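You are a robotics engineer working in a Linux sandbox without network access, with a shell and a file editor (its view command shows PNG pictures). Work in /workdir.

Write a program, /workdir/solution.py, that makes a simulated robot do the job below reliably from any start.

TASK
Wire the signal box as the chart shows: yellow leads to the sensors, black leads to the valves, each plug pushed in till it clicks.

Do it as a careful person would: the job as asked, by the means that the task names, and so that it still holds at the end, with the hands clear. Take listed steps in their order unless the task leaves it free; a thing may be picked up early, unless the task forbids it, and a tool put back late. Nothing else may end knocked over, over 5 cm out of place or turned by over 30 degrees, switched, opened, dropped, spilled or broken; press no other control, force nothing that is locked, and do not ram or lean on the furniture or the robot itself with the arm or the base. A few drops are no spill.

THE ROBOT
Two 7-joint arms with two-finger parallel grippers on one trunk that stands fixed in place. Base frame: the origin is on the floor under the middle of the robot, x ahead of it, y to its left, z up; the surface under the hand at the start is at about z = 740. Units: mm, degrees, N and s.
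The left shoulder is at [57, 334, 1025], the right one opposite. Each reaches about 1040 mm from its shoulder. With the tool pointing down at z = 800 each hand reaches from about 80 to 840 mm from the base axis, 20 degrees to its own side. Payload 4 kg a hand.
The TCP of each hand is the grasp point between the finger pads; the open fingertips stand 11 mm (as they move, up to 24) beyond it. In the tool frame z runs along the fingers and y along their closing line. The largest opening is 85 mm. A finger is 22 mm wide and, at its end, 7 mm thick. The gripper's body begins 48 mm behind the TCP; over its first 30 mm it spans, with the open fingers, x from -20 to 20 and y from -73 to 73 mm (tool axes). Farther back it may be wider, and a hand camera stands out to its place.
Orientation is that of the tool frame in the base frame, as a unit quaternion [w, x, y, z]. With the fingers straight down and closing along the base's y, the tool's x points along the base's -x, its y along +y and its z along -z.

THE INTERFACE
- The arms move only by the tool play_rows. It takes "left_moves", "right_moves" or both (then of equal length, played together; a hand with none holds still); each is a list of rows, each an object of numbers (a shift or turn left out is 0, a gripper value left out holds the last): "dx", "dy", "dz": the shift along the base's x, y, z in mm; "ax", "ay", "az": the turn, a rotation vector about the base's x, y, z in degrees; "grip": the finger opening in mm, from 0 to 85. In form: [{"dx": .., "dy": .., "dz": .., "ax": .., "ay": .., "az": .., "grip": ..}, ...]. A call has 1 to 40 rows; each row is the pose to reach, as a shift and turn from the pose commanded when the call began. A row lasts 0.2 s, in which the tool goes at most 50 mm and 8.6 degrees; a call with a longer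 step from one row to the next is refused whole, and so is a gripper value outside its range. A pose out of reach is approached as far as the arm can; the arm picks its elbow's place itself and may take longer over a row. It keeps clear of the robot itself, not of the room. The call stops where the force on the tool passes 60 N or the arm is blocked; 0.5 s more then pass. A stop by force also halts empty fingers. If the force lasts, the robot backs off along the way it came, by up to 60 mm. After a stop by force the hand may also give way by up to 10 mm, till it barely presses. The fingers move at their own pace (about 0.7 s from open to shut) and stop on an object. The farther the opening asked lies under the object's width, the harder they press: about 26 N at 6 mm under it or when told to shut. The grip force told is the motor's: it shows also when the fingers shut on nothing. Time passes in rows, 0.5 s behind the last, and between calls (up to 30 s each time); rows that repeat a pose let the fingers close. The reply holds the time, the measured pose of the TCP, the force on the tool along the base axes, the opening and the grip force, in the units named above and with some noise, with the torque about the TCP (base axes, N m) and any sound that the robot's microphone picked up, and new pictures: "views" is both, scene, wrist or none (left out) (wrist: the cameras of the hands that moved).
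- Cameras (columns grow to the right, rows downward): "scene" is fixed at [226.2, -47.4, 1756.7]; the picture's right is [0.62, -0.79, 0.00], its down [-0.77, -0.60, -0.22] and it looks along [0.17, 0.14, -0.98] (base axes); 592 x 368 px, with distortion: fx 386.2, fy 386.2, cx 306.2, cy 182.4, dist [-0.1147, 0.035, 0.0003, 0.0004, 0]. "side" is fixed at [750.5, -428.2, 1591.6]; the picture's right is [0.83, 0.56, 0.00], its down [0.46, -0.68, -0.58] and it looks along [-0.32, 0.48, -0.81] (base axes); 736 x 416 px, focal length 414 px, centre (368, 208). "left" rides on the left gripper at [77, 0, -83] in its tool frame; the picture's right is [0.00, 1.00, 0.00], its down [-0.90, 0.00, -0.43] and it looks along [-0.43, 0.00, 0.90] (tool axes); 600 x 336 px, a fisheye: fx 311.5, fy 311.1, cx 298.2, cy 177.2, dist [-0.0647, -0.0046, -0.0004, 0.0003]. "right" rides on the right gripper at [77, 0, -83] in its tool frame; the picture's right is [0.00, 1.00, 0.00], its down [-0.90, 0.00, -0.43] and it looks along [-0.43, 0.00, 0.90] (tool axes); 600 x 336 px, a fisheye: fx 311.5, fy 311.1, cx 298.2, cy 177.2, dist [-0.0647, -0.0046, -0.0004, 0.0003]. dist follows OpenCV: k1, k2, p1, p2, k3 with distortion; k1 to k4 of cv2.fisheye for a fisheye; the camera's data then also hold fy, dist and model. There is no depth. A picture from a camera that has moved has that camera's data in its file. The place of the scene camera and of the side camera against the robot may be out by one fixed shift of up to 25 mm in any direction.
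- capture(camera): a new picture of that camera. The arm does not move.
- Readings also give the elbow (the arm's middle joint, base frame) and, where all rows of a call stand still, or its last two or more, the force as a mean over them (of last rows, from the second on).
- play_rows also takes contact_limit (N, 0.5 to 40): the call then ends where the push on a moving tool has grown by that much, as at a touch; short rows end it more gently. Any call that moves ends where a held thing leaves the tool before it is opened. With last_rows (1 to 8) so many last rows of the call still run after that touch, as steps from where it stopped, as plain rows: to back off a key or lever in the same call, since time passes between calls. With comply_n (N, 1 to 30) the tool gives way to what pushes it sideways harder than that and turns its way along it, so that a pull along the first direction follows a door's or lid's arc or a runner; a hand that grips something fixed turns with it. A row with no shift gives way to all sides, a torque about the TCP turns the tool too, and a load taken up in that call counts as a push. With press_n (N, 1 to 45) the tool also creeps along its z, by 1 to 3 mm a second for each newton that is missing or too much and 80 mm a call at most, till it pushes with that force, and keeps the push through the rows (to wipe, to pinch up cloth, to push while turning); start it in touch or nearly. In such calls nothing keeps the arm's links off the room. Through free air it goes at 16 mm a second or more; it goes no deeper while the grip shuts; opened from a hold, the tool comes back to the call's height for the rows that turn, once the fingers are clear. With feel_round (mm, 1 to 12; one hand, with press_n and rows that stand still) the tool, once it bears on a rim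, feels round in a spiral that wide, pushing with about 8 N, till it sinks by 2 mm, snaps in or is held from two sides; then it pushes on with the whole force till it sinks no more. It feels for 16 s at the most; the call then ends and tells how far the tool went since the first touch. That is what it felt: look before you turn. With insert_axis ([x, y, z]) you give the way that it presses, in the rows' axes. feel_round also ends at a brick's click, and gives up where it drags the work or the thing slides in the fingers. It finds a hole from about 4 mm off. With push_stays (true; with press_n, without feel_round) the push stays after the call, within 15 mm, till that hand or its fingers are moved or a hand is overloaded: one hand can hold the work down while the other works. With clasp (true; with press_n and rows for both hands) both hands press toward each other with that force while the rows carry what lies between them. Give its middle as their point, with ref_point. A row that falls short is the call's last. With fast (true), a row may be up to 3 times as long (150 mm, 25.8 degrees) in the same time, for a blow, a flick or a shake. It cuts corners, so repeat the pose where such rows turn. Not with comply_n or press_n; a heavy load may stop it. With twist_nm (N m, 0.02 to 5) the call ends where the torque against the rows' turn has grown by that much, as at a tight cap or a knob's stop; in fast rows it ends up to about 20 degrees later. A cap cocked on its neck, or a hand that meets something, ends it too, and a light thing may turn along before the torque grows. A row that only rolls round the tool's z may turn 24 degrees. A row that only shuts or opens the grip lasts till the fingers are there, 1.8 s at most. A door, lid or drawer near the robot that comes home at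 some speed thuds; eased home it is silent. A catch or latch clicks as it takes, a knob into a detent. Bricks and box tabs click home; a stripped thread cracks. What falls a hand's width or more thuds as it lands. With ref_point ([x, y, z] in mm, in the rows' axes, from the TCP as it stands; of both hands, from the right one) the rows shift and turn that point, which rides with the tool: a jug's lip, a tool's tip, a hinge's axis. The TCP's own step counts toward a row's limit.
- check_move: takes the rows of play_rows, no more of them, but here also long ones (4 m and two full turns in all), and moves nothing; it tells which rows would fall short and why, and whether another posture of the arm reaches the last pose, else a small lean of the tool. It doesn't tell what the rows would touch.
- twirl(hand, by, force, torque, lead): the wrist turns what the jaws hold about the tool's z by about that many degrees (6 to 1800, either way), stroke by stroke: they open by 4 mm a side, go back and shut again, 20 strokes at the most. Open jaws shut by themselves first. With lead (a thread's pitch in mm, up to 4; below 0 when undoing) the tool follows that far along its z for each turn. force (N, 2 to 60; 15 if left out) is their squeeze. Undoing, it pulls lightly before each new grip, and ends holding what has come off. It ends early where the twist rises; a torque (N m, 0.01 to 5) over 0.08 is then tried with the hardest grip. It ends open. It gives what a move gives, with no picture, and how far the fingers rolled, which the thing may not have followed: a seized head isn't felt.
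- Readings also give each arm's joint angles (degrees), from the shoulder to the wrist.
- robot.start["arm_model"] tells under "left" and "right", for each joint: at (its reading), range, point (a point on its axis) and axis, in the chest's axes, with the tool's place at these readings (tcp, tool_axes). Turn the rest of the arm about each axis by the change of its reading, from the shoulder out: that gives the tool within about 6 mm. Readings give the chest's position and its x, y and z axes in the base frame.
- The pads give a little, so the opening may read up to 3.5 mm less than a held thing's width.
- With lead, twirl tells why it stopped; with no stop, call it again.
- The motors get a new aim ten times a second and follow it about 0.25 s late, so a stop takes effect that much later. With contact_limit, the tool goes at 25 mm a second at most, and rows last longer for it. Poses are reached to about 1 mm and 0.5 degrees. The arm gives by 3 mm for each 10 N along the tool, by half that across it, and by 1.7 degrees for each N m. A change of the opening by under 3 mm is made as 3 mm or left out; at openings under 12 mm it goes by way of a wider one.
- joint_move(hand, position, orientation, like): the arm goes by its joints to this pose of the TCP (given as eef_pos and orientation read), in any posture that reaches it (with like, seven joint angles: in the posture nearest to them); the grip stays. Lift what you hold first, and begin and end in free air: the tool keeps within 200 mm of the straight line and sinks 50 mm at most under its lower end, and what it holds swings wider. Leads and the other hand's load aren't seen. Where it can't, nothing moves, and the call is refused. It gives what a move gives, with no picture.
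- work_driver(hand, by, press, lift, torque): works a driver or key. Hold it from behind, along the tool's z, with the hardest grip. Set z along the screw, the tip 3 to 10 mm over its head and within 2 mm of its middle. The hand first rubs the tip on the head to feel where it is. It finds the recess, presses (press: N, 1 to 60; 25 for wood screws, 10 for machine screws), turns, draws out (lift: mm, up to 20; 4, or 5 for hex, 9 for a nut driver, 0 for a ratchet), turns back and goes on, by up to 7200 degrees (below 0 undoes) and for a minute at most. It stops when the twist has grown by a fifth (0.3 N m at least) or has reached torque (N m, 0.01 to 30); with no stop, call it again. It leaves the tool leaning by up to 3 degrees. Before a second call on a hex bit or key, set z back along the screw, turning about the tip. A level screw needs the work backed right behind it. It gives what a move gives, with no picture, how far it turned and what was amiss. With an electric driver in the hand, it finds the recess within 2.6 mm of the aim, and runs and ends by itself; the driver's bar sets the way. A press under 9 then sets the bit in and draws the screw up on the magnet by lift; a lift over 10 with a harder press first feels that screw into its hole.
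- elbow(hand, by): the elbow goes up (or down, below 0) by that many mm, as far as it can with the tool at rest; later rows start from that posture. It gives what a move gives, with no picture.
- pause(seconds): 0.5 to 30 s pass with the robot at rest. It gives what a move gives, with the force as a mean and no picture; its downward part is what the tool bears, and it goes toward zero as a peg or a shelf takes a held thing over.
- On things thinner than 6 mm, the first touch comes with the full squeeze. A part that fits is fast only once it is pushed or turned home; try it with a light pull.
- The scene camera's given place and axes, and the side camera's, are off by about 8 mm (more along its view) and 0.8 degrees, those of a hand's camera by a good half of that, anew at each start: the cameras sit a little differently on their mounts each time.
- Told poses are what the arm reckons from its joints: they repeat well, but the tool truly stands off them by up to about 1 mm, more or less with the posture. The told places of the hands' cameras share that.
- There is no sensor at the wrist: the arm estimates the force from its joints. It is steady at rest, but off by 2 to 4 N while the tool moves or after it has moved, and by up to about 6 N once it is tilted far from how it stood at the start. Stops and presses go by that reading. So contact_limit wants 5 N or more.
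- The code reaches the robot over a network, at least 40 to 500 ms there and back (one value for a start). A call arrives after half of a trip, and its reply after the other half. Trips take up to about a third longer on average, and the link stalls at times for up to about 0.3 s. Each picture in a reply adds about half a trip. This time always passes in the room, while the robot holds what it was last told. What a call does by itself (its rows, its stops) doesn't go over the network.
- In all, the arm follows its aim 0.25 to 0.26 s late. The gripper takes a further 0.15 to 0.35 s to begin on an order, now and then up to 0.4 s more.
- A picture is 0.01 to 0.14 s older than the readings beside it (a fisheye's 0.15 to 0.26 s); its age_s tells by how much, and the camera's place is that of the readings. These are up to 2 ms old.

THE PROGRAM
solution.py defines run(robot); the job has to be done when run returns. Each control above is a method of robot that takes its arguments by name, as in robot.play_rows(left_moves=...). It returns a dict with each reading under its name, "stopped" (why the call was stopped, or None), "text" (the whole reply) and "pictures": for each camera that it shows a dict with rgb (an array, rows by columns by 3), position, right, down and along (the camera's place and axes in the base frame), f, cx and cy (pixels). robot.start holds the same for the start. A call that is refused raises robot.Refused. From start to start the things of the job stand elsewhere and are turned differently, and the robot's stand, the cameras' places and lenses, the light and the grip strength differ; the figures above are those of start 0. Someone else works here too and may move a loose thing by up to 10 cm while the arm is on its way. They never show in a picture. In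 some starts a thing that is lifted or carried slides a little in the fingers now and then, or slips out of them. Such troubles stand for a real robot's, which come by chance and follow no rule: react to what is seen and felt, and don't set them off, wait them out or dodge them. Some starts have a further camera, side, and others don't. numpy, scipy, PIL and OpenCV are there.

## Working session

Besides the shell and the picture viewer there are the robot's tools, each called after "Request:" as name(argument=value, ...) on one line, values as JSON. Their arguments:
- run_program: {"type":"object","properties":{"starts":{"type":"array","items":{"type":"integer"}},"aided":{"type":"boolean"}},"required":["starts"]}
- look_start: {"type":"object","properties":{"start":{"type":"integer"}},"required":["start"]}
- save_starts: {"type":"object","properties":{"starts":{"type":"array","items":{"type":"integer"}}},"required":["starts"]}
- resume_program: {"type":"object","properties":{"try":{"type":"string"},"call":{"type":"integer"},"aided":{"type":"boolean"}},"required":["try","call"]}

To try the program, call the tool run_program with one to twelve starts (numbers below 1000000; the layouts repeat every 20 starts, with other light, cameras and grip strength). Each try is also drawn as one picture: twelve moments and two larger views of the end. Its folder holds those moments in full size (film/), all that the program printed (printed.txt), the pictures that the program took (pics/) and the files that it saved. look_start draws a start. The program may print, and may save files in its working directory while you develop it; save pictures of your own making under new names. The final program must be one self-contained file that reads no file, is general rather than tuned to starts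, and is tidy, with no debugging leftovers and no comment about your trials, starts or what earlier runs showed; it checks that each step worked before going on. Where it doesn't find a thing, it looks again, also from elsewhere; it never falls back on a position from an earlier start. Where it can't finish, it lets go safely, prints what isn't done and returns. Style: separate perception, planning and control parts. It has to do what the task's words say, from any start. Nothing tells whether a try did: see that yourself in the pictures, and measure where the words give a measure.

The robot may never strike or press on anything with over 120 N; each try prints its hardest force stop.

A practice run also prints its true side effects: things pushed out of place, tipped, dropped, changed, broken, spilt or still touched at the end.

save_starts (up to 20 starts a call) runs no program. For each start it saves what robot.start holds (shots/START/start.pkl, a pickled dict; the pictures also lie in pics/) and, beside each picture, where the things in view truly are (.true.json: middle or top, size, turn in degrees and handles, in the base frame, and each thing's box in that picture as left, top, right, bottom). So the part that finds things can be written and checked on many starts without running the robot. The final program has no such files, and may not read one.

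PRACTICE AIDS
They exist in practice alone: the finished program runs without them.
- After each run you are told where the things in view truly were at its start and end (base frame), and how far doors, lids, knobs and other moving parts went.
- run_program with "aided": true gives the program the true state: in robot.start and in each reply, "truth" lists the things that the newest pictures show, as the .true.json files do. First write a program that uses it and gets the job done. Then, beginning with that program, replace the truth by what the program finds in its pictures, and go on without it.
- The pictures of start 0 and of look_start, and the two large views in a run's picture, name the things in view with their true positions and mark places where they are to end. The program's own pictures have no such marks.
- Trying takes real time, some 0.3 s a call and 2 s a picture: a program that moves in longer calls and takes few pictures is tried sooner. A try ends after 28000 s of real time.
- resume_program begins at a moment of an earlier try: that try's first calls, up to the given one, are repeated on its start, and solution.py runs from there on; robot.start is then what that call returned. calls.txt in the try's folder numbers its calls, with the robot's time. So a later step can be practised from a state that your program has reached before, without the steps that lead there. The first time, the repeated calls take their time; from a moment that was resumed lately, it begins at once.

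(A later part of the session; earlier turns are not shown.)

```bash
cd /workdir; cat src/e_plan.py
```

```text
# =============================================================================
# Planning
# =============================================================================
# Options are weighed by costs: about 1 is a slight risk, and HOPELESS is as bad as having to pull a plug free.

HOPELESS = 8.0
WRIST_BEHIND_TCP = 310.0
PLUG_OPENINGS = {21.0: 0.0, 17.0: 0.7}                          # with their costs
PLUG_GRIPS = {-1.0: 0.0, -4.5: 0.4, 2.0: 0.6, -8.0: 1.2}        # places along the barrel, with their costs
CABLE_OPENINGS = {13.0: 0.0, 9.0: 0.7}
COMB_OPENING = 26.0
SIDESTEP_HEIGHT = 16.0
PULL_HEIGHT = 13.0


class Reach:
    """What one arm can do near the rail."""

    def __init__(self, start, hand):
        chest = np.array(start["chest position"]), np.array(start["chest axes"])
        shoulder, elbow, wrist = chest[0] + np.array(start["arm_model"][hand]["point"])[1::2] @ chest[1]
        self.shoulder = shoulder
        self.length = np.linalg.norm(elbow - shoulder) + np.linalg.norm(wrist - elbow)
        self.side = 1 if hand == "left" else -1

    def spare(self, pose):
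        """How much farther the arm could stretch."""
        return self.length - np.linalg.norm(pose.tcp - WRIST_BEHIND_TCP * pose.tool[:, 2] - self.shoulder)

    def nearest_yaw(self, yaw):
        """The heading nearest to that one which the wrist can turn to."""
        return self.side * np.clip(self.side * wrap(yaw), -52, 120)

    def eased(self, pose):
        """A pose for looking at the bench, leaned toward the shoulder as far as it takes to reach it."""
        pivot = np.r_[pose.tcp[:2], BENCH_Z]
        turn = Rotation.from_rotvec(unit(np.cross(UP, self.shoulder - pivot)), degrees=True).as_matrix()
        eased = pose
        for _ in range(30):
            if self.spare(eased) < 40:
                eased = Pose(pivot + turn @ (eased.tcp - pivot), turn @ eased.tool)
        lowest = [leaned.place(np.vstack(finger_hulls(WIDE_OPEN)))[:, 2].min() for leaned in (pose, eased)]
        return eased.shifted(UP * (lowest[0] - lowest[1]))

    def strain(self, rail, pose, opening):
        """The cost of a pose: 0 for an easy one, infinite out of reach or too near the rail."""
        spare, yaw = self.spare(pose), bearing(np.cross(pose.tool[:, 1], UP))
        if spare < 25 or abs(self.nearest_yaw(yaw) - yaw) > 0.1:
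            return np.inf
        corners = rail.local(pose.place(np.vstack(finger_hulls(opening))))
        room = np.maximum(-corners[:, 0], corners[:, 2] - RAIL_TOP).min()
        return np.inf if room < 1.5 else (max(100 - spare, 0) / 45) ** 2 + (max(5 - room, 0) / 2) ** 2


@dataclass
class Grasp:
    """How to take a thing: the fingers, that far open, come down through the poses of the way and shut at the pose.

    If the way ends elsewhere, they open there and comb along the thing, which pushes its neighbours aside.
    """
    cost: float
    hold: Hold = None
    pose: Pose = None
    opening: float = None
    way: tuple = ()


def bench_hold(radius, pitch, along=0.0):
    """The hold on a round thing that lies on the bench, in which the fingertips just miss the bench."""
    lean = np.radians(pitch)
    tips = 0.15 * radius + FINGER_HALF_WIDTH * abs(np.sin(lean))
    return Hold(np.array([along, 0.0, fingertip(2 * radius) + (tips - radius) / np.cos(lean)]), pitch)


def choose_roll(reach, rail, hold, socket):
    """The easiest roll of the hand about a held plug for pushing it into a socket: (cost, roll)."""
    home = rail.seated(socket)
    return min((reach.strain(rail, hold.pose(home, roll), max(PLUG_OPENINGS)) + (roll / 14) ** 2, roll)
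               for roll in range(-24, 25, 6))


def effort(reach, rail, plug, socket):
    """Roughly what it costs that arm to take a plug and push it in, were nothing in the way."""
    costs = [np.inf]
    for pitch in (0, 6, 12, 18):
        holds = {along: bench_hold(BARREL_RADIUS, pitch, along) for along in (-1.0, -8.0)}
        cost = min(reach.strain(rail, hold.pose(plug), min(PLUG_OPENINGS)) + PLUG_GRIPS[along]
                   for along, hold in holds.items()) + (pitch / 8) ** 2
        if cost < min(costs):
            costs.append(cost + choose_roll(reach, rail, holds[-1.0], socket)[0])
    return min(costs)


def hindrance(clutter, pose, opening, hanging=True):
    """The cost of what gets under or between open fingers that sink to a pose."""
    x, y = np.mgrid[-12:12.1:1.5, -opening / 2 + 0.75:opening / 2:1.5].reshape(2, -1)
    depths = []
    for points in (finger_undersides(opening), np.c_[x, y, np.full(len(x), fingertip(opening))]):
        points = pose.place(points)
        depths.append(clutter.heights(points, hanging) - (points[:, 2] - clutter.bench.rail.bench))
    depths = np.hstack(depths)
    return 3 * min((depths > 0.5).sum() / 25, 1) + (depths > 7).sum() / 2


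def choose_descent(reach, rail, clutter, pose, openings, limit):
    """The best way down to a pose for less than a limit: (cost, opening, poses).

    With a sidestep the fingers sink beside it, and nudge hanging cables away as they move over.
    """
    best = (limit, None, None)
    for opening, tightness in openings.items():
        if reach.strain(rail, pose, opening) + tightness + hindrance(clutter, pose, opening, hanging=False) > best[0]:
            continue
        for sidestep in (0, -8, 8, -15, 15, -23, 23):
            over = pose.shifted(SIDESTEP_HEIGHT * UP)
            way = (over.shifted(sidestep * pose.tool[:, 1]), over, pose)
            cost = tightness + max(reach.strain(rail, part, opening) for part in way[::2])
            if sidestep:
                cost += 2 + abs(sidestep) / 12 + hindrance(clutter, pose, opening, hanging=False)
            if cost < best[0]:
                cost += hindrance(clutter, way[0] if sidestep else pose, opening)
                best = min(best, (cost, opening, way), key=lambda option: option[0])
    return best


def choose_grasp(reach, rail, clutter, plug, cable, doubts, socket):
    """The best way for an arm to take a plug so that it can push it into a socket; the cost is that of the clutter.

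    The fingers land at its barrel, or astride its cable.
    """
    landings = [(None, 0.0)]
    for at in range(10, 60, 7):
        run = (plug.centre - cable[at]) @ plug.axes[:, 0]
        swept = clutter.cover(plug, (-max(run, 12), 12), 7, hanging=False)
        landings.append((cable[at], 2.5 + run / 40 + min(swept, 2) + 8 * doubts[max(at - 11, 4):at + 12].mean()))
    total, best = np.inf, Grasp(np.inf)
    for (landing, combing), pitch in itertools.product(landings, sorted(range(-4, 21, 2), key=abs)):
        for along, oddness in PLUG_GRIPS.items() if landing is None else [(-1.0, abs(pitch) / 6)]:
            hold = replace(bench_hold(BARREL_RADIUS, pitch, along), pitch=pitch - plug.pitch)
            pose = down = hold.pose(plug)
            ease, openings = choose_roll(reach, rail, hold, socket)[0] + (pitch / 8) ** 2, PLUG_OPENINGS
            if landing is not None:
                down, openings = pose.shifted((landing - plug.point(along)) * [1, 1, 0]), CABLE_OPENINGS
                ease += reach.strain(rail, pose, COMB_OPENING)
            known = ease + combing + oddness
            if known < total:
                cost, opening, way = choose_descent(reach, rail, clutter, down, openings, total - known)
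                if way:
                    total = known + cost
                    best = Grasp(total - ease - reach.strain(rail, down, opening), hold, pose, opening, way)
    return best


def way_out(rail, grasp):
    """Shifts that draw a gripped plug back from under what the fingers have pushed aside, but not toward the rail."""
    back, ahead = unit(grasp.pose.tool[:, 0] * [1, 1, 0]), rail.axes[:, 0]
    landing, over = (pose.tcp - grasp.pose.tcp for pose in (grasp.way[-1], grasp.way[0]))
    low = (10 + max(landing @ back, 0)) * back + 2 * UP
    return [shift - ahead * max(shift @ ahead, 0) for shift in (low, low + over - landing)]


def regrasp(reach, rail, socket, gap):
    """The best way for an arm to take a plug that stands out of a socket by a gap."""
    plug, opening = Plug(rail.seated(socket).point(-gap), rail.yaw), max(PLUG_OPENINGS)
    holds = [bench_hold(BARREL_RADIUS, pitch, -1.0) for pitch in (0, 6, 12, 18)]
    costs = [reach.strain(rail, hold.pose(plug), opening) + (hold.pitch / 8) ** 2 for hold in holds]
    hold = holds[np.argmin(costs)]
    pose = hold.pose(plug)
    return Grasp(min(costs), hold, pose, opening, (pose.shifted(SIDESTEP_HEIGHT * UP), pose))


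def awkwardness(reaches, rail, clutter, places, socket):
    """Of some (cost, plug, anything), the one that costs least with the plug to be taken from there."""
    def crowded(plug):
        ahead, left, _ = rail.local(plug.centre)
        return ((max(-190 - ahead, abs(left) - 350, 0) / 18) ** 2
                + 0.4 * HOPELESS * min(2 * clutter.cover(plug, (-18, 18), 24), 1)
                + HOPELESS * min(2 * clutter.cover(plug, (-24, 16), 20, hanging=False), 1))

    places = sorted(((cost + crowded(plug), plug, rest) for cost, plug, rest in places), key=lambda place: place[0])
    places = [(cost + min(3 * HOPELESS, *(effort(reach, rail, plug, socket) for reach in reaches)), plug, rest)
              for cost, plug, rest in places[:60]]
    return min(places, key=lambda place: place[0], default=(np.inf, None, None))


def choose_rest(reach, reaches, rail, clutter, plug, hold, socket):
    """A free place near where it was taken, for laying a held plug down."""
    places = []
    for ahead, left in itertools.product(range(-45, 61, 15), range(-60, 61, 15)):
        rest = Plug(np.r_[plug.point(ahead, left)[:2], rail.bench + BARREL_RADIUS + 3], plug.yaw)
        places.append((np.hypot(ahead, left) / 40 + reach.strain(rail, hold.pose(rest), max(PLUG_OPENINGS)), rest, None))
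    return awkwardness(reaches, rail, clutter, places, socket)[1]


def crowding(plug, balls, blur):
    """The cost to be expected from taking a plug beside a thing whose place is known to within blur."""
    ahead, left, up = ((balls[:, :3] - plug.centre) @ plug.axes).T
    top = up + BARREL_RADIUS + balls[:, 3]
    aside = np.interp(top, (5, 13, 25, 42, 48), (14, 16, 22, 25, 40)) + balls[:, 3] - abs(left)
    along = np.interp(top, (42, 48), (9, 18)) + 0.5 * balls[:, 3] - abs(ahead + 2)
    harm = np.where(balls[:, 3] > 3, HOPELESS, 0.45 * HOPELESS)
    return (harm * special.ndtr(aside / blur) * special.ndtr(along / blur)).max()


def laid_lead(rail, wire):
    """Roughly how the lead of a finished wire comes to lie."""
    first, second = SOCKETS[list(wire.sockets)]
    part = np.linspace(-1, 1, 83)
    out = 1 - abs(part)
    depth = COLLAR_END - BOOT_END + out * np.sqrt(CABLE_LENGTH ** 2 - 1.3 * (first - second) ** 2) / 2
    left = (first + second) / 2 + (second - first) / 2 * np.sign(part) * (1 - out ** 2)
    return Lead(wire.colour, tuple(map(rail.seated, wire.sockets)), rail.point(-depth, left, CABLE_RADIUS - SOCKET_HEIGHT))


def sweeping(rail, lead, laid, other):
    """The cost of the plugs of another lead that the cable of a lead rolls away as it is drawn to where it is laid."""
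    cable = lead.cable_from(max(lead.plugs, key=lambda plug: rail.local(plug.centre)[1]))
    cable = cable[np.linspace(0, len(cable) - 1, len(laid.cable)).astype(int)]
    path = np.linspace(cable, laid.cable, 24)[1:].reshape(-1, 3)
    dragging = path[rail.local(path)[:, 0] < -110]
    plugs = np.array([plug.centre for plug in other.plugs if plug.socket is None])
    return 0.5 * HOPELESS * special.ndtr((14 - distances(plugs, dragging).min(1)) / 8).max()


def left_behind(rail, plug, partner, socket):
    """Where the partner comes to lie when a lead's first plug is put in, and the cost of the doubt about that.

    If the plug moves well away from it, the springy cable only turns it outward; else it rolls off.
    """
    (ahead, left, _), (own_ahead, own_left, up) = rail.local(plug.centre), rail.local(partner.centre)
    outward = np.sign(own_left - left)
    spacing = (own_left - SOCKETS[socket]) * outward
    wider = max(spacing - 60, 0)
    own_ahead = min(own_ahead + 8 + 0.32 * (-COLLAR_END - ahead) * np.exp(-wider / 100), -PIN_END)
    own_left += outward * (30 * np.exp(-wider / 50) - max(spacing - 320, 0))
    yaw = outward * min(0.17 * wider + 0.35 * (-COLLAR_END - own_ahead), 85)
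    doubt = min((max(135 - spacing, 0) / 35) ** 2 + (max(spacing - 250, 0) / 45) ** 2, HOPELESS)
    return Plug(rail.point(own_ahead, own_left, up), rail.yaw + yaw), doubt


@dataclass
class Step:
    """One plug of a lead, and the socket that it goes into."""
    lead: Lead
    plug: Plug
    socket: int


def ways_to_wire(rail, lead, wires, seated):
    """Each way to go on with a lead: its wire, its cost of its own, and its plugs to take, each with its socket."""
    loose = sorted((plug for plug in lead.plugs if plug.socket is None), key=lambda plug: -rail.local(plug.centre)[1])
    for wire in wires:
        empty = [socket for socket in wire.sockets if socket not in seated]
        if wire.colour != lead.colour or len(empty) != len(loose) or not set(lead.sockets) <= set(wire.sockets):
            continue
        for first, (plug, socket) in enumerate(zip(loose, empty)):
            moves, cost = [(plug, socket)], crowding(plug, lead.balls(but=plug), 3)
            if len(loose) == 2:
                partner, doubt = left_behind(rail, plug, loose[1 - first], socket)
                moves.append((partner, empty[1 - first]))
                cost += doubt
            yield wire, cost, moves


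def choose_step(reaches, rail, wires, leads, seated, failures):
    """The first step of the order of work in which the fingers meet the fewest other plugs and cables.

    leads are the unfinished ones, and failures(point) tells how often a step has failed there.
    None if nothing can be done.
    """
    laid = {wire: laid_lead(rail, wire) for wire in wires}
    things = {lead: lead.balls() for lead in leads} | {wire: lead.balls() for wire, lead in laid.items()}
    options = []
    for lead in leads:
        for wire, cost, moves in ways_to_wire(rail, lead, wires, seated):
            cost += sum(0.5 * min(HOPELESS * 1.5, *(effort(reach, rail, *move) for reach in reaches)) for move in moves)
            nuisance = {thing: sum(crowding(plug, balls, 3 + 7 * later + 5 * (thing in wires))
                                   for later, (plug, _) in enumerate(moves))
                        + (0 if thing in wires else sweeping(rail, lead, laid[wire], thing))
                        for thing, balls in things.items() if thing is not lead}
            options.append((wire, cost, nuisance, Step(lead, *moves[0])))

    @lru_cache(None)
    def cheapest(waiting, finished):
        best = (np.inf if waiting else 0.0, None)
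        for wire, cost, nuisance, step in options:
            if step.lead in waiting and wire not in finished:
                others = waiting - {step.lead}
                total = (cost + sum(nuisance[thing] for thing in others | finished)
                         + 5 * sum(len(other.sockets) for other in others)
                         + 0.9 * cheapest(others, finished | {wire})[0])
                if len(waiting) == len(leads):
                    total += 2.5 * failures(step.plug.centre) + 0.4 * max(step.lead.doubt - 11, 0)
                best = min(best, (total, step), key=lambda option: option[0])
        return best

    total, step = cheapest(frozenset(leads), frozenset(wire for wire in wires if seated >= set(wire.sockets)))
    log("plan", total)
    return step


def best_grip(reach, rail, clutter, pieces):
    """The best way to grip one of some thin pieces, each given with a cost: (piece, grasp), or None."""
    best, limit = None, 3 * HOPELESS
    for pitch, (piece, known) in itertools.product((0, 5, 10), pieces):
        if known + pitch / 5 < limit:
            hold = bench_hold(min(piece.centre[2] - rail.bench, BARREL_RADIUS), pitch)
            pose = hold.pose(piece)
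            known += pitch / 5 + 2 * hindrance(clutter, pose, min(CABLE_OPENINGS), hanging=False)
            cost, opening, way = choose_descent(reach, rail, clutter, pose, CABLE_OPENINGS, limit - known)
            if way:
                best, limit = (piece, Grasp(known + cost, hold, pose, opening, way)), known + cost
    return best


def pulling_grips(reach, rail, clutter, plug, cable, doubts):
    """The best grip on each stretch of a plug's cable, and on its pin if the plug is seen plainly."""
    def piece(point, yaw):
        return Plug(np.r_[point[:2], max(point[2], rail.bench + CABLE_RADIUS)], wrap(yaw))

    groups = [[(piece(cable[at] * [1, 1, 0], bearing(cable[at - 8] - cable[at + 8]) + turn),
                at / 60 + 2 * (turn != 0) + 18 * doubts[at - 10:at + 11].mean())
               for turn, at in itertools.product((0, -20, 20, 180), stations)]
              for stations in np.arange(14, 158, 3).reshape(-1, 6)]
    if plug.score > 0.45:
        groups.append([(piece(plug.point(PIN_END + 4), plug.yaw + turn), 1.5 + 2 * (turn != 0)) for turn in (0, 180)])
    return list(filter(None, (best_grip(reach, rail, clutter, pieces) for pieces in groups)))


def choose_pull(reach, reaches, rail, clutter, grips, plug, socket):
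    """How to pull on a plug's pin or cable so that the plug trails to a free and handy place.

    Gives the cost, and the piece that is gripped with the grasp and the pose to pull to.
    """
    options = []
    for (piece, grasp), turn, distance in itertools.product(grips, range(-75, 76, 15), (30, 50, 75, 110)):
        heading, length = bearing(plug.centre - piece.centre), np.linalg.norm(plug.centre - piece.centre)
        swing = turn - 2 * np.degrees(np.arctan(np.tan(np.radians(turn / 2)) * np.exp(-distance / length)))
        way = Plug(piece.centre, heading + turn)
        end = grasp.hold.pose(Plug(way.point(-distance), reach.nearest_yaw(piece.yaw + swing)))
        place = way.point(-distance) + length * frame(heading + swing)[:, 0]
        by_pin = length < 40 and abs(wrap(heading - plug.yaw)) > 150
        trailed = Plug(np.r_[place[:2], rail.bench + BARREL_RADIUS], wrap(heading + swing + 180 * by_pin))
        cost = (grasp.cost + distance / 70 + (turn / 50) ** 2 + reach.strain(rail, end, grasp.opening)
                + 1.5 * HOPELESS * min(clutter.cover(way, (-distance - 14, -10), 13), 1.5))
        if rail.local(end.tcp)[0] > 35 - BENCH_DEPTH:
            options.append((cost, trailed, (piece, grasp, end)))
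    return awkwardness(reaches, rail, clutter, options, socket)[::2]
```

```bash
cd /workdir; cat src/f_ctrl.py
```

```text
# =============================================================================
# Control
# =============================================================================

class Trouble(Exception):
    """A step did not work out."""


class Blocked(Trouble):
    """There is no good way to take a plug where it lies."""


class Arms:
    """Moves the hands from pose to pose, and keeps the robot's last reading and what it has heard."""

    def __init__(self, robot):
        self.robot, self.reading, self.heard = robot, robot.start, ""

    def call(self, control, **arguments):
        try:
            self.reading = getattr(self.robot, control)(**arguments)
        except self.robot.Refused as refusal:
            raise Trouble(f"the robot refuses a move: {refusal}") from refusal
        self.heard += str(self.reading.get("heard") or "")

    def play(self, paths, grip=None, step=40.0, rest=2, **options):
        """Takes each hand through its poses, then rests for some rows; tells whether nothing stopped it."""
        tracks = {hand: hand.track(poses, step) for hand, poses in paths.items()}
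        length = max(map(len, tracks.values())) + rest
        for first in range(0, length, 40):
            last = min(first + 40, length)
            parts = {hand: [track[min(index, len(track) - 1)] for index in range(first, last)]
                     for hand, track in tracks.items()}
            moves = {f"{hand.name}_moves": [hand.row(pose, grip) for pose in part] for hand, part in parts.items()}
            self.call("play_rows", **moves, **(options if last == length else {**options, "views": "none"}))
            for hand, part in parts.items():
                hand.aim = hand.pose if self.reading["stopped"] else part[-1]
            if self.reading["stopped"]:
                return False
        return True

    def look(self, goals):
        """Opens these hands, takes them to their poses and gives their views."""
        paths = {hand: hand.over(hand.reach.eased(goal), BENCH_Z + 105) for hand, goal in goals.items()}
        if not self.play(paths, WIDE_OPEN, views="wrist"):
            raise Trouble(f"a hand is stopped on its way: {self.reading['stopped']}")
        for hand in goals:
            hand.aim = hand.pose
        return [hand.view() for hand in goals]


class Hand:
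    """One arm with its gripper and its camera, and what it does with plugs and cables."""
    GIVE = np.array([0.5, 0.12, 0.25])      # mm that the hand yields to each N, in the rail's axes
    SAG = 0.09                              # mm that a held pin sinks for each N of a level push
    BARREL_WIDTHS, CABLE_WIDTHS = (12.2, 13.5), (1.5, 5.8)          # the openings that they are held with
    POSTURE = [-70, 35, -90, 85, 35, 90, 160]       # joint angles, with the elbow out

    def __init__(self, arms, name):
        self.arms, self.name = arms, name
        self.reach = Reach(arms.reading, name)
        self.aim, self.rail = self.pose, None
        picture = arms.reading["pictures"][name]
        axes = np.array([picture[key] for key in ("right", "down", "along")])
        self.mount = np.r_[0.0, 0.0, 0.0, axes @ (picture["position"] - self.aim.tcp)]

    def read(self, key):
        return np.array(self.arms.reading[f"{self.name}_{key}"], float)

    @property
    def pose(self):
        return Pose(self.read("eef_pos"), Rotation.from_quat(np.roll(self.read("orientation"), -1)).as_matrix())

    @property
    def opening(self):
        return float(self.read("width"))

    def view(self):
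        return View(self.arms.reading["pictures"][self.name], self.pose, self.opening, self.mount, self.rail)

    def track(self, poses, step):
        """The poses of the rows that lead through these poses."""
        track = [self.aim]
        for goal in poses:
            start = track[-1]
            turn = Rotation.from_matrix(goal.tool @ start.tool.T).as_rotvec(degrees=True)
            count = int(max(np.linalg.norm(goal.tcp - start.tcp) / step, np.linalg.norm(turn) / 7)) + 1
            track += [Pose(start.tcp + (goal.tcp - start.tcp) * part,
                           Rotation.from_rotvec(turn * part, degrees=True).as_matrix() @ start.tool)
                      for part in np.arange(1, count + 1) / count]
        return track[1:]

    def row(self, pose, grip):
        turn = Rotation.from_matrix(pose.tool @ self.aim.tool.T).as_rotvec(degrees=True)
        row = dict(zip(("dx", "dy", "dz", "ax", "ay", "az"), map(float, [*(pose.tcp - self.aim.tcp), *turn])))
        return row if grip is None else {**row, "grip": float(grip)}

    def over(self, goal, height):
        """A path to a pose that crosses at no less than that height."""
        return [pose.shifted(UP * (height - pose.tcp[2])) for pose in (self.aim, goal) if pose.tcp[2] < height] + [goal]

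    def play(self, *poses, **options):
        return self.arms.play({self: poses}, **options)

    def go(self, *poses, **options):
        """Like play, through free air: makes sure that the hand arrives."""
        for path in (poses, poses[-1:]):
            if not self.play(*path, **options):
                raise Trouble(f"the {self.name} hand is stopped on its way: {self.arms.reading['stopped']}")
            self.aim = self.pose
            if np.linalg.norm(self.aim.tcp - poses[-1].tcp) < 3:
                return
        raise Trouble(f"the {self.name} hand does not get where it is sent")

    def park(self):
        goal = Pose(np.array([420.0, 480.0 * self.reach.side, 1080.0]), tool_frame())
        if np.linalg.norm(self.aim.tcp - goal.tcp) > 5:
            self.play(*self.over(goal, BENCH_Z + 105))
            self.aim = self.pose

    def straighten(self):
        """Brings an arm whose shoulder or wrist is wound the other way round into its usual posture, if it can."""
        angles = self.read("joint angles")
        if angles[1] < -10 or angles[6] < -110:
            log("STRAIGHTEN", self.name, angles)
            self.park()
            with contextlib.suppress(Trouble):
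                self.arms.call("joint_move", hand=self.name, position=self.read("eef_pos").tolist(),
                               orientation=self.read("orientation").tolist(), like=self.POSTURE)
            log(self.read("joint angles"))
            self.aim = self.pose

    def viewpoint(self, ahead, left, up, yaw=0.0, pitch=0.0, roll=0.0):
        """A pose given in the rail's axes for the left hand; the right hand's is its mirror image."""
        side = self.reach.side
        return Pose(self.rail.point(ahead, side * left, up), tool_frame(self.rail.yaw + side * yaw, pitch, side * roll))

    def look_at(self, thing, places):
        """Close views of a thing on the bench, from these places in its own axes."""
        yaw, foot, views = self.reach.nearest_yaw(thing.yaw), np.r_[thing.centre[:2], self.rail.bench], []
        for ahead, left, pitch in places:
            views += self.arms.look({self: Pose(foot + frame(yaw) @ [ahead, left, 110], tool_frame(yaw, pitch))})
        return views

    def grip(self, grasp, widths, leeway):
        """Brings the fingers down to within leeway and shuts them; what they hold must lie between these widths."""
        self.go(grasp.way[0].shifted(70 * UP), grip=grasp.opening, rest=5 if grasp.opening > 12 else 9)
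        self.play(grasp.way[0].shifted(38 * UP), step=16, rest=0)
        self.play(*grasp.way, step=3, contact_limit=8)
        log("down", self.pose.tcp - grasp.way[-1].tcp, self.read("wrist_force"), self.opening)
        if (self.pose.tcp - grasp.way[-1].tcp)[2] > leeway:
            self.let_go(grasp.opening)
            raise Trouble("something is under the fingers")
        if grasp.way[-1] is not grasp.pose:
            self.play(self.aim, grip=COMB_OPENING, rest=4)
            self.play(grasp.pose, step=3, contact_limit=8)
            log("combed", self.pose.tcp - grasp.pose.tcp, self.read("wrist_force"))
        self.play(self.aim, grip=0, rest=6)
        log("width", self.opening, self.read("grip_force"))
        if not widths[0] < self.opening < widths[1]:
            self.let_go(max(grasp.opening, self.opening + 8))
            raise Trouble("the fingers do not shut on the right thing")

    def let_go(self, opening):
        """Opens the fingers that far, and draws them up clear of everything, wider still lest a cable jams in them."""
        self.play(self.aim, grip=opening, rest=5)
        self.play(self.aim.shifted(16 * UP), step=8, rest=0)
        self.play(self.aim.shifted(UP * (self.rail.bench + 125 - self.aim.tcp[2])), grip=opening + 12, step=10)
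        self.aim = self.pose

    def take(self, grasp):
        """Grips a plug by its barrel and draws it out by the way the fingers came; gives the hold that came of it."""
        self.grip(grasp, self.BARREL_WIDTHS, leeway=3.4)
        centre = (grasp.pose.place(grasp.hold.centre) - self.pose.tcp) @ self.pose.tool
        self.play(*(self.aim.shifted(shift) for shift in way_out(self.rail, grasp)), step=8, rest=0)
        return Hold(centre * [1, 0, 1], grasp.hold.pitch)

    def carry(self, goal):
        """Takes a held plug over the seated ones to a pose."""
        height = self.rail.origin[2] + fingertip(2 * BARREL_RADIUS) + 17
        self.go(*(pose.shifted(UP * (height - pose.tcp[2])) for pose in (self.aim, goal)), goal, step=18)

    def press(self, home, offset):
        """Aims a held plug that far off its home pose, in the rail's axes; gives the force on the hand in them."""
        if not self.play(home.shifted(self.rail.axes @ offset), step=2.5) or self.opening < 11:
            raise Trouble("the plug has left the fingers")
        return self.read("mean force") @ self.rail.axes

    def push_in(self, home):
        """Pushes a held plug that stands before its socket to its home pose; tells whether it clicked.

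        The hand follows the hole's side forces, so that the plug does not cant. If the pin misses the hole,
        it tries higher and lower.
        """
        ahead, since = self.rail.axes[:, 0], len(self.arms.heard)

        def clicked():
            return self.arms.heard.rfind("snap", since) > self.arms.heard.rfind("pop", since)

        def short():
            return (home.tcp - self.pose.tcp) @ ahead

        for entry in (0, 2.5, -2.5, 5, -5):
            idle = self.press(home, (-13, 0, entry))
            offset, wanted, wiggles = np.array([-3.0, 0, entry + 0.4]), 19.0, [1.3, -2.6, 3.9, -5.2]
            force = self.press(home, offset) - idle
            while not clicked() and offset[0] < 18 and short() > -6:
                missing = wanted + force[0]
                if missing > 3:
                    offset += self.GIVE * [min(missing, 14), *force[1:]] + UP * self.SAG * missing * (force[0] < -4)
                elif wiggles and short() < 6.5:      # the pin jams in the hole
                    offset, wanted = offset + UP * wiggles.pop(0), wanted + 0.8
                else:
                    break
                force = self.press(home, offset) - idle
            log("push", entry, "offset", offset, "short", short(), "force", force, 4 - len(wiggles), self.arms.heard[since:])
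            if clicked():
                self.play(self.aim.shifted(ahead * ((self.pose.tcp - self.aim.tcp) @ ahead)), step=2.5, rest=1)
                return True
            canted = short() < 4.5
            self.press(home, (-20, *offset[1:]))
            if canted:
                break
        return False

    def plug_in(self, hold, socket, rest):
        """Pushes the plug that was just taken into a socket; if it will not click, lays it where rest() says."""
        home = hold.pose(self.rail.seated(socket), choose_roll(self.reach, self.rail, hold, socket)[1])
        try:
            self.carry(home.shifted(-22 * self.rail.axes[:, 0]))
            if not self.push_in(home):
                laid = hold.pose(rest())
                self.carry(laid.shifted(24 * UP))
                self.play(laid, step=3, contact_limit=6)
                raise Trouble("the plug does not click")
        finally:
            self.let_go(22)

    def press_home(self, grasp, gap):
        """Grips a seated plug that a tug has drawn out by a small gap, and presses it back."""
        self.grip(grasp, self.BARREL_WIDTHS, leeway=3.4)
        home, push = self.aim.shifted(gap * self.rail.axes[:, 0]), 14.0
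        try:
            force = self.press(home, push * np.array([self.GIVE[0], 0, self.SAG]))
            log("pressed", (self.pose.tcp - home.tcp) @ self.rail.axes, force)
            self.press(home, np.zeros(3))
        finally:
            self.let_go(22)

    def pull(self, grasp, end):
        """Grips a pin or a piece of cable and pulls it to another place, but not so hard that a plug pops out."""
        self.grip(grasp, self.CABLE_WIDTHS, leeway=2.5)
        try:
            self.play(self.aim.shifted(PULL_HEIGHT * UP), end.shifted(PULL_HEIGHT * UP), end.shifted(3 * UP),
                      step=4, contact_limit=7)
        finally:
            self.let_go(17)


class Setbacks:
    """The steps since the last click: how many, which plugs they were for, and where they pulled."""

    def __init__(self):
        self.count, self.plugs, self.pulls = 0, [], []

    def failures(self, point):
        return sum(np.linalg.norm((point - plug.centre)[:2]) < 10 for plug in self.plugs)

    def pulled(self, point):
        return any(np.linalg.norm((point - piece.centre)[:2]) < 10 for piece in self.pulls)


class Job:
    """Wires the box, one plug at a time."""
    MOST_STEPS = 90
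    MOST_SETBACKS = 20      # in a row

    # Where the hands look from: ahead, left, up, yaw, pitch, roll, as Hand.viewpoint takes them.
    SOCKET_VIEWS = ((-70, 250, 58, 0, 25, 0), (-50, 250, 38, 0, 12, -20), (-50, 150, 33, 25, 8, 0),
                    (-60, 150, 88, 0, 45, 0), (-70, 60, 58, -25, 25, 0), (-50, 60, 38, 0, 15, -20),
                    (-35, 120, 18, 0, 15, 0))
    LABEL_VIEWS = ((-25, 60, 100, 0, 20, 0), (-25, 255, 100, 0, 20, 0))
    CHART_VIEWS = ((-20, 0, 258, 0, 47, 0), (-40, 30, 230, 0, 55, 0), (-60, -20, 270, 0, 42, 0))
    # Views of a thing on the bench, and of what lies behind it: ahead, left, pitch.
    CLOSE_VIEWS, REAR_VIEWS = ((0, 55, 8), (25, 0, -8), (0, -55, 8)), ((-90, -40, -25), (-90, 40, -25))
    # Rows of views along the rail: ahead, up, pitch.
    NEAR_ROW, FAR_ROW, SOCKET_ROW = (-117, 158, -15), (-237, 158, -15), (-15, 70, 5)

    def __init__(self, robot):
        self.arms = Arms(robot)
        self.hands = [Hand(self.arms, name) for name in HANDS]
        self.reaches = [hand.reach for hand in self.hands]
        self.wires, self.leads, self.setbacks, self.pops_seen_to = [], [], Setbacks(), 0
        # The sockets that a plug was brought to, that it clicked into, and in which it was pressed once more.
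        self.served, self.seated, self.pressed = set(), set(), set()

    @property
    def rail(self):
        return self.hands[0].rail

    def alone(self, hand):
        """Gets the other hand out of that one's way."""
        self.hands[hand is self.hands[0]].park()
        return hand

    def find_rail(self):
        views = [hand.view() for hand in self.hands]
        for ahead, out in ((430, 200), (520, 280), (400, 140), (None, None)):
            rail, match = locate_rail(views)
            log("rail", match)
            if match > 0.45:
                return rail
            if ahead:
                views = self.arms.look({hand: Pose(np.array([ahead, out * hand.reach.side, 1080.0]), tool_frame())
                                        for hand in self.hands})
        raise Trouble("the sockets are not found")

    def calibrate(self, hand):
        """Fits the hand's camera and its idea of the rail to the sockets; gives its views of their labels."""
        for back in (0, 12, -8):
            views = [self.arms.look({hand: hand.viewpoint(ahead - back, *rest)})[0]
                     for ahead, *rest in self.SOCKET_VIEWS + self.LABEL_VIEWS]
            rail, mount, agreeing = calibrate(views, hand.rail, hand.mount)
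            log(hand.name, agreeing, rail.origin, rail.yaw)
            if agreeing >= 30:
                hand.rail, hand.mount = rail, mount
                return views[len(self.SOCKET_VIEWS):]
        raise Trouble(f"the {hand.name} camera does not make out the sockets")

    def prepare(self):
        """Finds the rail, calibrates both cameras on it and reads the chart."""
        rail, labels, readings = self.find_rail(), [], []
        for hand in self.hands:
            hand.straighten()
            hand.rail = rail
            labels += self.calibrate(self.alone(hand))
            rail = hand.rail
        for place, hand in itertools.product(self.CHART_VIEWS, self.hands[::-1]):
            readings.append(read_chart(self.arms.look({self.alone(hand): hand.viewpoint(*place)})[0], labels))
            self.wires, margin = max(readings, key=lambda reading: reading[1])
            log([wire.sockets for wire in self.wires], margin)
            if margin > 0.15:
                break
        if not self.wires:
            raise Trouble("the chart cannot be read")

    def look_along(self, ahead, up, pitch):
        """Four views in a row before the rail, from other places after each setback."""
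        aside = (0, 25, -20)[self.setbacks.count % 3]
        return [view for outs in ((290, 95), (95, 290))
                for view in self.arms.look({hand: hand.viewpoint(ahead, out + aside * hand.reach.side, up, pitch=pitch)
                                            for hand, out in zip(self.hands, outs)})]

    def survey(self):
        """Finds the unfinished leads, looking from more places while one is missing or in doubt."""
        views, found = [], {}
        unsure = [colour for colour in COLOURS if not self.seated >= {*DEVICES[colour], *PORTS[colour]}]
        for row, most_doubt in ((self.NEAR_ROW, 12), (self.FAR_ROW, 18), (self.SOCKET_ROW, 18)):
            views += self.look_along(*row)
            for colour in unsure[:]:
                taken = [self.seated & set(wire.sockets) for wire in self.wires if wire.colour == colour]
                anchors, loose = [self.rail.seated(*sockets) for sockets in taken if len(sockets) == 1], taken.count(set())
                earlier = [lead for lead in self.leads if lead.colour == colour]
                found[colour] = find_leads(BenchMap(views, self.seated), colour, anchors, loose, earlier)
                if sum(lead.doubt < most_doubt for lead in found[colour]) == len(anchors) + loose:
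                    unsure.remove(colour)
            if not unsure:
                break
        self.leads = sum(found.values(), [])
        log("survey", len(views), unsure, [round(float(lead.doubt), 1) for lead in self.leads])
        note("survey", views=views, leads=self.leads, seated=self.seated)

    def inspect(self):
        """Looks which sockets hold their plugs; gives how far each of these stands out."""
        self.pops_seen_to = self.arms.heard.count("pop")
        views = self.look_along(*self.SOCKET_ROW)
        note("inspect", views=views, seated=self.seated)
        gaps = {socket: seating(views, wire.colour, socket)
                for wire in self.wires for socket in self.served & set(wire.sockets)}
        log("gaps", {s: g if g is None else float(g) for s, g in gaps.items()})
        self.served = {socket for socket, gap in gaps.items() if gap is not None}
        self.seated = {socket for socket in self.seated & self.served if gaps[socket] < 3}
        return {socket: gaps[socket] for socket in self.served}

    def handier(self, point, cost):
        """The hand for which something at a point costs less, the other one being parked; and that cost."""
        costs = {hand: min(cost(hand), 5 * HOPELESS) for hand in self.hands}
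        hand = min(costs, key=lambda hand: costs[hand] - hand.reach.side * point[1] / 500)
        return self.alone(hand), costs[hand]

    def pull_free(self, step):
        """Pulls a plug by its cable or its pin to where it can be taken."""
        colour, cable = step.lead.colour, step.lead.cable_from(step.plug)
        piece = Plug(cable[10], bearing(cable[2] - cable[18]))
        hand, _ = self.handier(piece.centre, lambda hand: hand.reach.strain(
            hand.rail, bench_hold(CABLE_RADIUS, 5).pose(piece), max(CABLE_OPENINGS)))
        views = hand.look_at(step.plug, self.CLOSE_VIEWS)
        plug = find_again(BenchMap(views, self.seated, step.plug.centre, 80), colour, step.plug)
        plug = plug or replace(step.plug, score=0.0)
        bench = BenchMap(views + hand.look_at(step.plug, self.REAR_VIEWS), self.seated, piece.centre, 210)
        cable, doubts = follow_cable(bench, colour, cable, plug)
        clutter = Clutter(bench, plug, cable)
        grips = [(piece, grasp) for piece, grasp in pulling_grips(hand.reach, hand.rail, clutter, plug, cable, doubts)
                 if not self.setbacks.pulled(piece.centre)]
        cost, pull = choose_pull(hand.reach, self.reaches, hand.rail, clutter, grips, plug, step.socket)
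        note("tug", views=bench.views, colour=colour, plug=plug, seated=self.seated,
             lead=step.lead.cable_from(step.plug), socket=step.socket, hand=hand.name)
        if cost > HOPELESS * (2 + self.setbacks.count / 2):
            raise Trouble("the plug cannot be pulled anywhere")
        piece, grasp, end = pull
        log("TUG", hand.name, cost, grasp.cost, ((piece.centre - plug.centre) @ plug.axes)[:2], hand.rail.local(grasp.pose.tcp)[:2], "to", hand.rail.local(end.tcp)[:2])
        self.setbacks.pulls.append(piece)
        hand.pull(grasp, end)

    def put_in(self, step):
        """Takes the plug of a step with the handier hand, and pushes it in."""
        colour = step.lead.colour
        hand, cost = self.handier(step.plug.centre, lambda hand: effort(hand.reach, hand.rail, step.plug, step.socket))
        log("STEP", colour, self.rail.local(step.plug.centre)[:2], step.plug.yaw, "to", step.socket, hand.name, cost)
        if cost > 2 * HOPELESS:
            raise Blocked("no hand can bring the plug to its socket from there")
        bench = BenchMap(hand.look_at(step.plug, self.CLOSE_VIEWS), self.seated, step.plug.centre, 110)
        plug = find_again(bench, colour, step.plug)
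        note("close", views=bench.views, colour=colour, guess=step.plug, seen=plug, seated=self.seated,
             lead=step.lead.cable_from(step.plug), socket=step.socket, hand=hand.name)
        if plug is None:
            raise Trouble("the plug is not where it was seen")
        cable, doubts = follow_cable(bench, colour, step.lead.cable_from(step.plug), plug)
        clutter = Clutter(bench, plug, cable)
        grasp = choose_grasp(hand.reach, hand.rail, clutter, plug, cable, doubts, step.socket)
        if grasp.hold: log("grasp", grasp.cost, grasp.opening, grasp.hold.centre[0], grasp.hold.pitch, "from", ((grasp.way[0].tcp - grasp.pose.tcp) @ plug.axes)[:2], "score", plug.score, plug.centre[2] - hand.rail.bench, plug.pitch)
        if grasp.cost > HOPELESS * (0.85 + self.setbacks.count / 6):
            raise Blocked("there is no room for the fingers")
        hold = hand.take(grasp)
        self.served.add(step.socket)
        hand.plug_in(hold, step.socket,
                     lambda: choose_rest(hand.reach, self.reaches, hand.rail, clutter, plug, hold, step.socket))
        self.seated.add(step.socket)
        step.lead.plugs = tuple(self.rail.seated(step.socket) if end is step.plug else end for end in step.lead.plugs)
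        log("SEATED", step.socket)

    def reseat(self, socket, gap):
        """Presses a plug home that stands out of its socket; if it has not clicked, pushes it in anew."""
        hand, _ = self.handier(self.rail.socket(socket), lambda hand: regrasp(hand.reach, hand.rail, socket, gap).cost)
        grasp = regrasp(hand.reach, hand.rail, socket, gap)
        log("AGAIN", socket, gap, hand.name)
        if socket in self.seated:
            self.pressed.add(socket)
            hand.press_home(grasp, gap)
        else:
            rest = Plug(hand.rail.seated(socket).point(-40, 0, BARREL_RADIUS + 6 - SOCKET_HEIGHT), hand.rail.yaw)
            hand.plug_in(hand.take(grasp), socket, lambda: rest)
            self.seated.add(socket)

    def work_on(self, step):
        """Puts a plug in, or pulls it free if it cannot be taken or that has just failed."""
        failures = self.setbacks.failures(step.plug.centre)
        self.setbacks.plugs.append(step.plug)
        step.lead.drift = 25.0
        if failures % 2:
            log("AFTER FAILURE", step.lead.colour, self.rail.local(step.plug.centre)[:2], step.plug.yaw, "to", step.socket)
            return self.pull_free(step)
        try:
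            self.put_in(step)
        except Blocked as why:
            log("BLOCKED", why)
            self.pull_free(step)

    def take_step(self):
        """Does the next thing that there is to do; tells whether all is found done."""
        for hand in self.hands:
            hand.straighten()
        popped = self.arms.heard.count("pop") > self.pops_seen_to
        if popped or self.served > self.seated or len(self.seated) == len(SOCKETS):
            gaps = self.inspect()
            complete, proud = len(self.seated) == len(SOCKETS), self.served - self.seated
            if complete:
                proud = {socket for socket in self.seated - self.pressed if gaps[socket] > 0}
            for socket in sorted(proud):
                self.reseat(socket, gaps[socket])
            if complete or proud:
                return not proud
        self.survey()
        step = choose_step(self.reaches, self.rail, self.wires, self.leads, self.seated, self.setbacks.failures)
        if step is None:
            raise Trouble("the other leads are not found")
        self.work_on(step)
        return False

    def wire_up(self):
        for _ in range(self.MOST_STEPS):
            before, last_trouble = set(self.seated), None
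            try:
                if self.take_step():
                    return
            except Trouble as trouble:
                log("TROUBLE", trouble)
                last_trouble = trouble
            self.setbacks.count += 1
            if self.seated - before:
                self.setbacks = Setbacks()
            elif self.setbacks.count > self.MOST_SETBACKS:
                break
        raise last_trouble or Trouble("too many steps have gone wrong")

    def do(self):
        try:
            self.prepare()
            self.wire_up()
        except Trouble as trouble:
            print(f"Giving up: {trouble}.")
        for hand in self.hands:
            hand.park()
        empty = sorted(set(range(len(SOCKETS))) - self.seated)
        if empty:
            print("Not done: no plug is home in these sockets, counted from the left:", [index + 1 for index in empty])
        else:
            print("All leads are wired as the chart shows.")


def run(robot):
    Job(robot).do()
```

```bash
cd /workdir; grep -v -e " down " -e " width " runs/017_start2005/log.txt | cut -c1-150 | tail -130
```

```text
359 plan 26.54
360 STEP yellow [-16.0 304.0] 35.95 to 1 left 40.00
360 BLOCKED no hand can bring the plug to its socket from there
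365 TUG left 1.02 0.23 [-35.6 0.2] [-46.3 283.1] to [-76.1 279.9]
379 survey 12 ['black'] [15.5, 25.0, 7.5]
379 plan 25.14
380 STEP yellow [-27.0 311.0] 35.95 to 1 left 6.19
383 grasp 6.90 17.00 -8.00 16.00 from [-0.0 0.0] score 0.84 6.51 -0.00
394 push 0 offset [7.6 0.4 4.4] short -0.58 force [-11.2 0.7 0.5] 0 snap
398 SEATED 1
404 survey 12 ['black'] [25.0, 7.5]
404 plan 14.45
405 STEP black [-15.0 -76.0] -48.05 to 9 left 40.00
405 BLOCKED no hand can bring the plug to its socket from there
410 TROUBLE the plug cannot be pulled anywhere
416 survey 12 ['black'] [25.0, 7.0]
416 plan 16.91
416 AFTER FAILURE black [-15.0 -76.0] -48.05 to 9
422 TROUBLE the plug cannot be pulled anywhere
428 survey 12 ['black'] [25.0, 7.5]
428 plan 18.31
429 STEP black [-100.0 -294.0] -0.05 to 8 right 0.01
432 grasp 0.00 21.00 -1.00 0.00 from [-0.0 0.0] score 0.84 6.48 -0.00
442 push 0 offset [7.1 -0.6 3.3] short -0.93 force [-11.1 -3.0 -0.2] 0 snap
446 SEATED 8
452 survey 12 ['black'] [25.6, 6.7]
452 plan 17.13
453 STEP black [-81.0 -303.0] -42.05 to 13 right 0.00
456 grasp 0.00 21.00 -1.00 0.00 from [-0.0 0.0] score 0.88 6.50 -0.00
466 push 0 offset [7.2 -0.2 2.6] short -1.60 force [-9.7 -0.3 -3.1] 0 snap
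470 SEATED 13
476 survey 12 ['black'] [27.0]
476 plan 19.98
477 STEP black [-15.0 -76.0] -48.05 to 9 left 40.00
477 BLOCKED no hand can bring the plug to its socket from there
482 TROUBLE the plug cannot be pulled anywhere
488 survey 12 ['black'] [26.1]
488 plan 22.09
488 AFTER FAILURE black [-15.0 -77.0] -48.05 to 9
494 TROUBLE the plug cannot be pulled anywhere
500 survey 12 ['black'] [25.6]
500 plan 24.39
501 STEP black [-15.0 -77.0] -48.05 to 9 left 40.00
501 BLOCKED no hand can bring the plug to its socket from there
506 TROUBLE the plug cannot be pulled anywhere
512 survey 12 ['black'] [26.2]
512 plan 27.14
512 AFTER FAILURE black [-15.0 -77.0] -48.05 to 9
518 TROUBLE the plug cannot be pulled anywhere
524 survey 12 ['black'] [25.4]
524 plan 30.88
525 STEP black [-15.0 -76.0] -42.05 to 9 left 40.00
525 BLOCKED no hand can bring the plug to its socket from there
530 TROUBLE the plug cannot be pulled anywhere
536 survey 12 ['black'] [29.7]
536 plan 33.57
536 AFTER FAILURE black [-13.0 -79.0] -48.05 to 9
542 TUG left 34.83 22.06 [-156.0 10.3] [-120.2 39.1] to [-170.1 41.7]
549 TROUBLE the fingers do not shut on the right thing
555 survey 12 ['black'] [27.3]
555 plan 35.07
556 STEP black [-15.0 -77.0] -48.05 to 9 left 40.00
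556 BLOCKED no hand can bring the plug to its socket from there
561 TUG left 35.55 21.03 [-166.9 11.7] [-127.5 47.1] to [-176.4 36.7]
568 TROUBLE the fingers do not shut on the right thing
574 survey 12 ['black'] [25.1]
574 plan 36.68
574 AFTER FAILURE black [-15.0 -77.0] -48.05 to 9
580 TUG left 41.21 23.75 [-86.3 5.4] [-73.7 -13.5] to [-146.9 -30.0]
587 TROUBLE the fingers do not shut on the right thing
593 survey 12 ['black'] [25.9]
593 plan 39.52
594 STEP black [-15.0 -76.0] -48.05 to 9 left 40.00
594 BLOCKED no hand can bring the plug to its socket from there
599 TUG left 42.40 21.95 [-98.5 6.7] [-81.8 -4.2] to [-179.4 -54.7]
606 TROUBLE the fingers do not shut on the right thing
612 survey 12 ['black'] [27.1]
612 plan 42.49
612 AFTER FAILURE black [-15.0 -77.0] -48.05 to 9
618 TROUBLE the plug cannot be pulled anywhere
624 survey 12 ['black'] [25.0]
624 plan 44.15
625 STEP black [-15.0 -77.0] -48.05 to 9 left 40.00
625 BLOCKED no hand can bring the plug to its socket from there
630 TROUBLE the plug cannot be pulled anywhere
636 survey 12 ['black'] [25.9]
636 plan 46.93
636 AFTER FAILURE black [-16.0 -77.0] -48.05 to 9
642 TROUBLE the plug cannot be pulled anywhere
648 survey 12 ['black'] [27.2]
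648 plan 50.04
649 STEP black [-15.0 -77.0] -48.05 to 9 left 40.00
649 BLOCKED no hand can bring the plug to its socket from there
654 TROUBLE the plug cannot be pulled anywhere
660 survey 12 ['black'] [25.9]
660 plan 52.02
660 AFTER FAILURE black [-15.0 -77.0] -48.05 to 9
666 TROUBLE the plug cannot be pulled anywhere
672 survey 12 ['black'] [25.5]
672 plan 54.36
673 STEP black [-15.0 -77.0] -48.05 to 9 left 40.00
673 BLOCKED no hand can bring the plug to its socket from there
678 TROUBLE the plug cannot be pulled anywhere
684 survey 12 ['black'] [29.6]
684 plan 58.51
684 AFTER FAILURE black [-14.0 -78.0] -48.05 to 9
690 TROUBLE the plug cannot be pulled anywhere
696 survey 12 ['black'] [27.4]
696 plan 60.11
697 STEP black [-15.0 -77.0] -48.05 to 9 left 40.00
697 BLOCKED no hand can bring the plug to its socket from there
702 TROUBLE the plug cannot be pulled anywhere
708 survey 12 ['black'] [31.1]
708 plan 64.00
708 AFTER FAILURE black [-16.0 -77.0] -48.05 to 9
714 TROUBLE the plug cannot be pulled anywhere
720 survey 12 ['black'] [31.5]
720 plan 66.79
721 STEP black [-13.0 -79.0] -48.05 to 9 left 40.00
721 BLOCKED no hand can bring the plug to its socket from there
726 TROUBLE the plug cannot be pulled anywhere
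732 survey 12 ['black'] [26.5]
732 plan 67.21
732 AFTER FAILURE black [-15.0 -78.0] -48.05 to 9
738 TROUBLE the plug cannot be pulled anywhere
744 survey 12 ['black'] [26.7]
744 plan 69.86
745 STEP black [-14.0 -78.0] -48.05 to 9 left 40.00
745 BLOCKED no hand can bring the plug to its socket from there
750 TROUBLE the plug cannot be pulled anywhere
```

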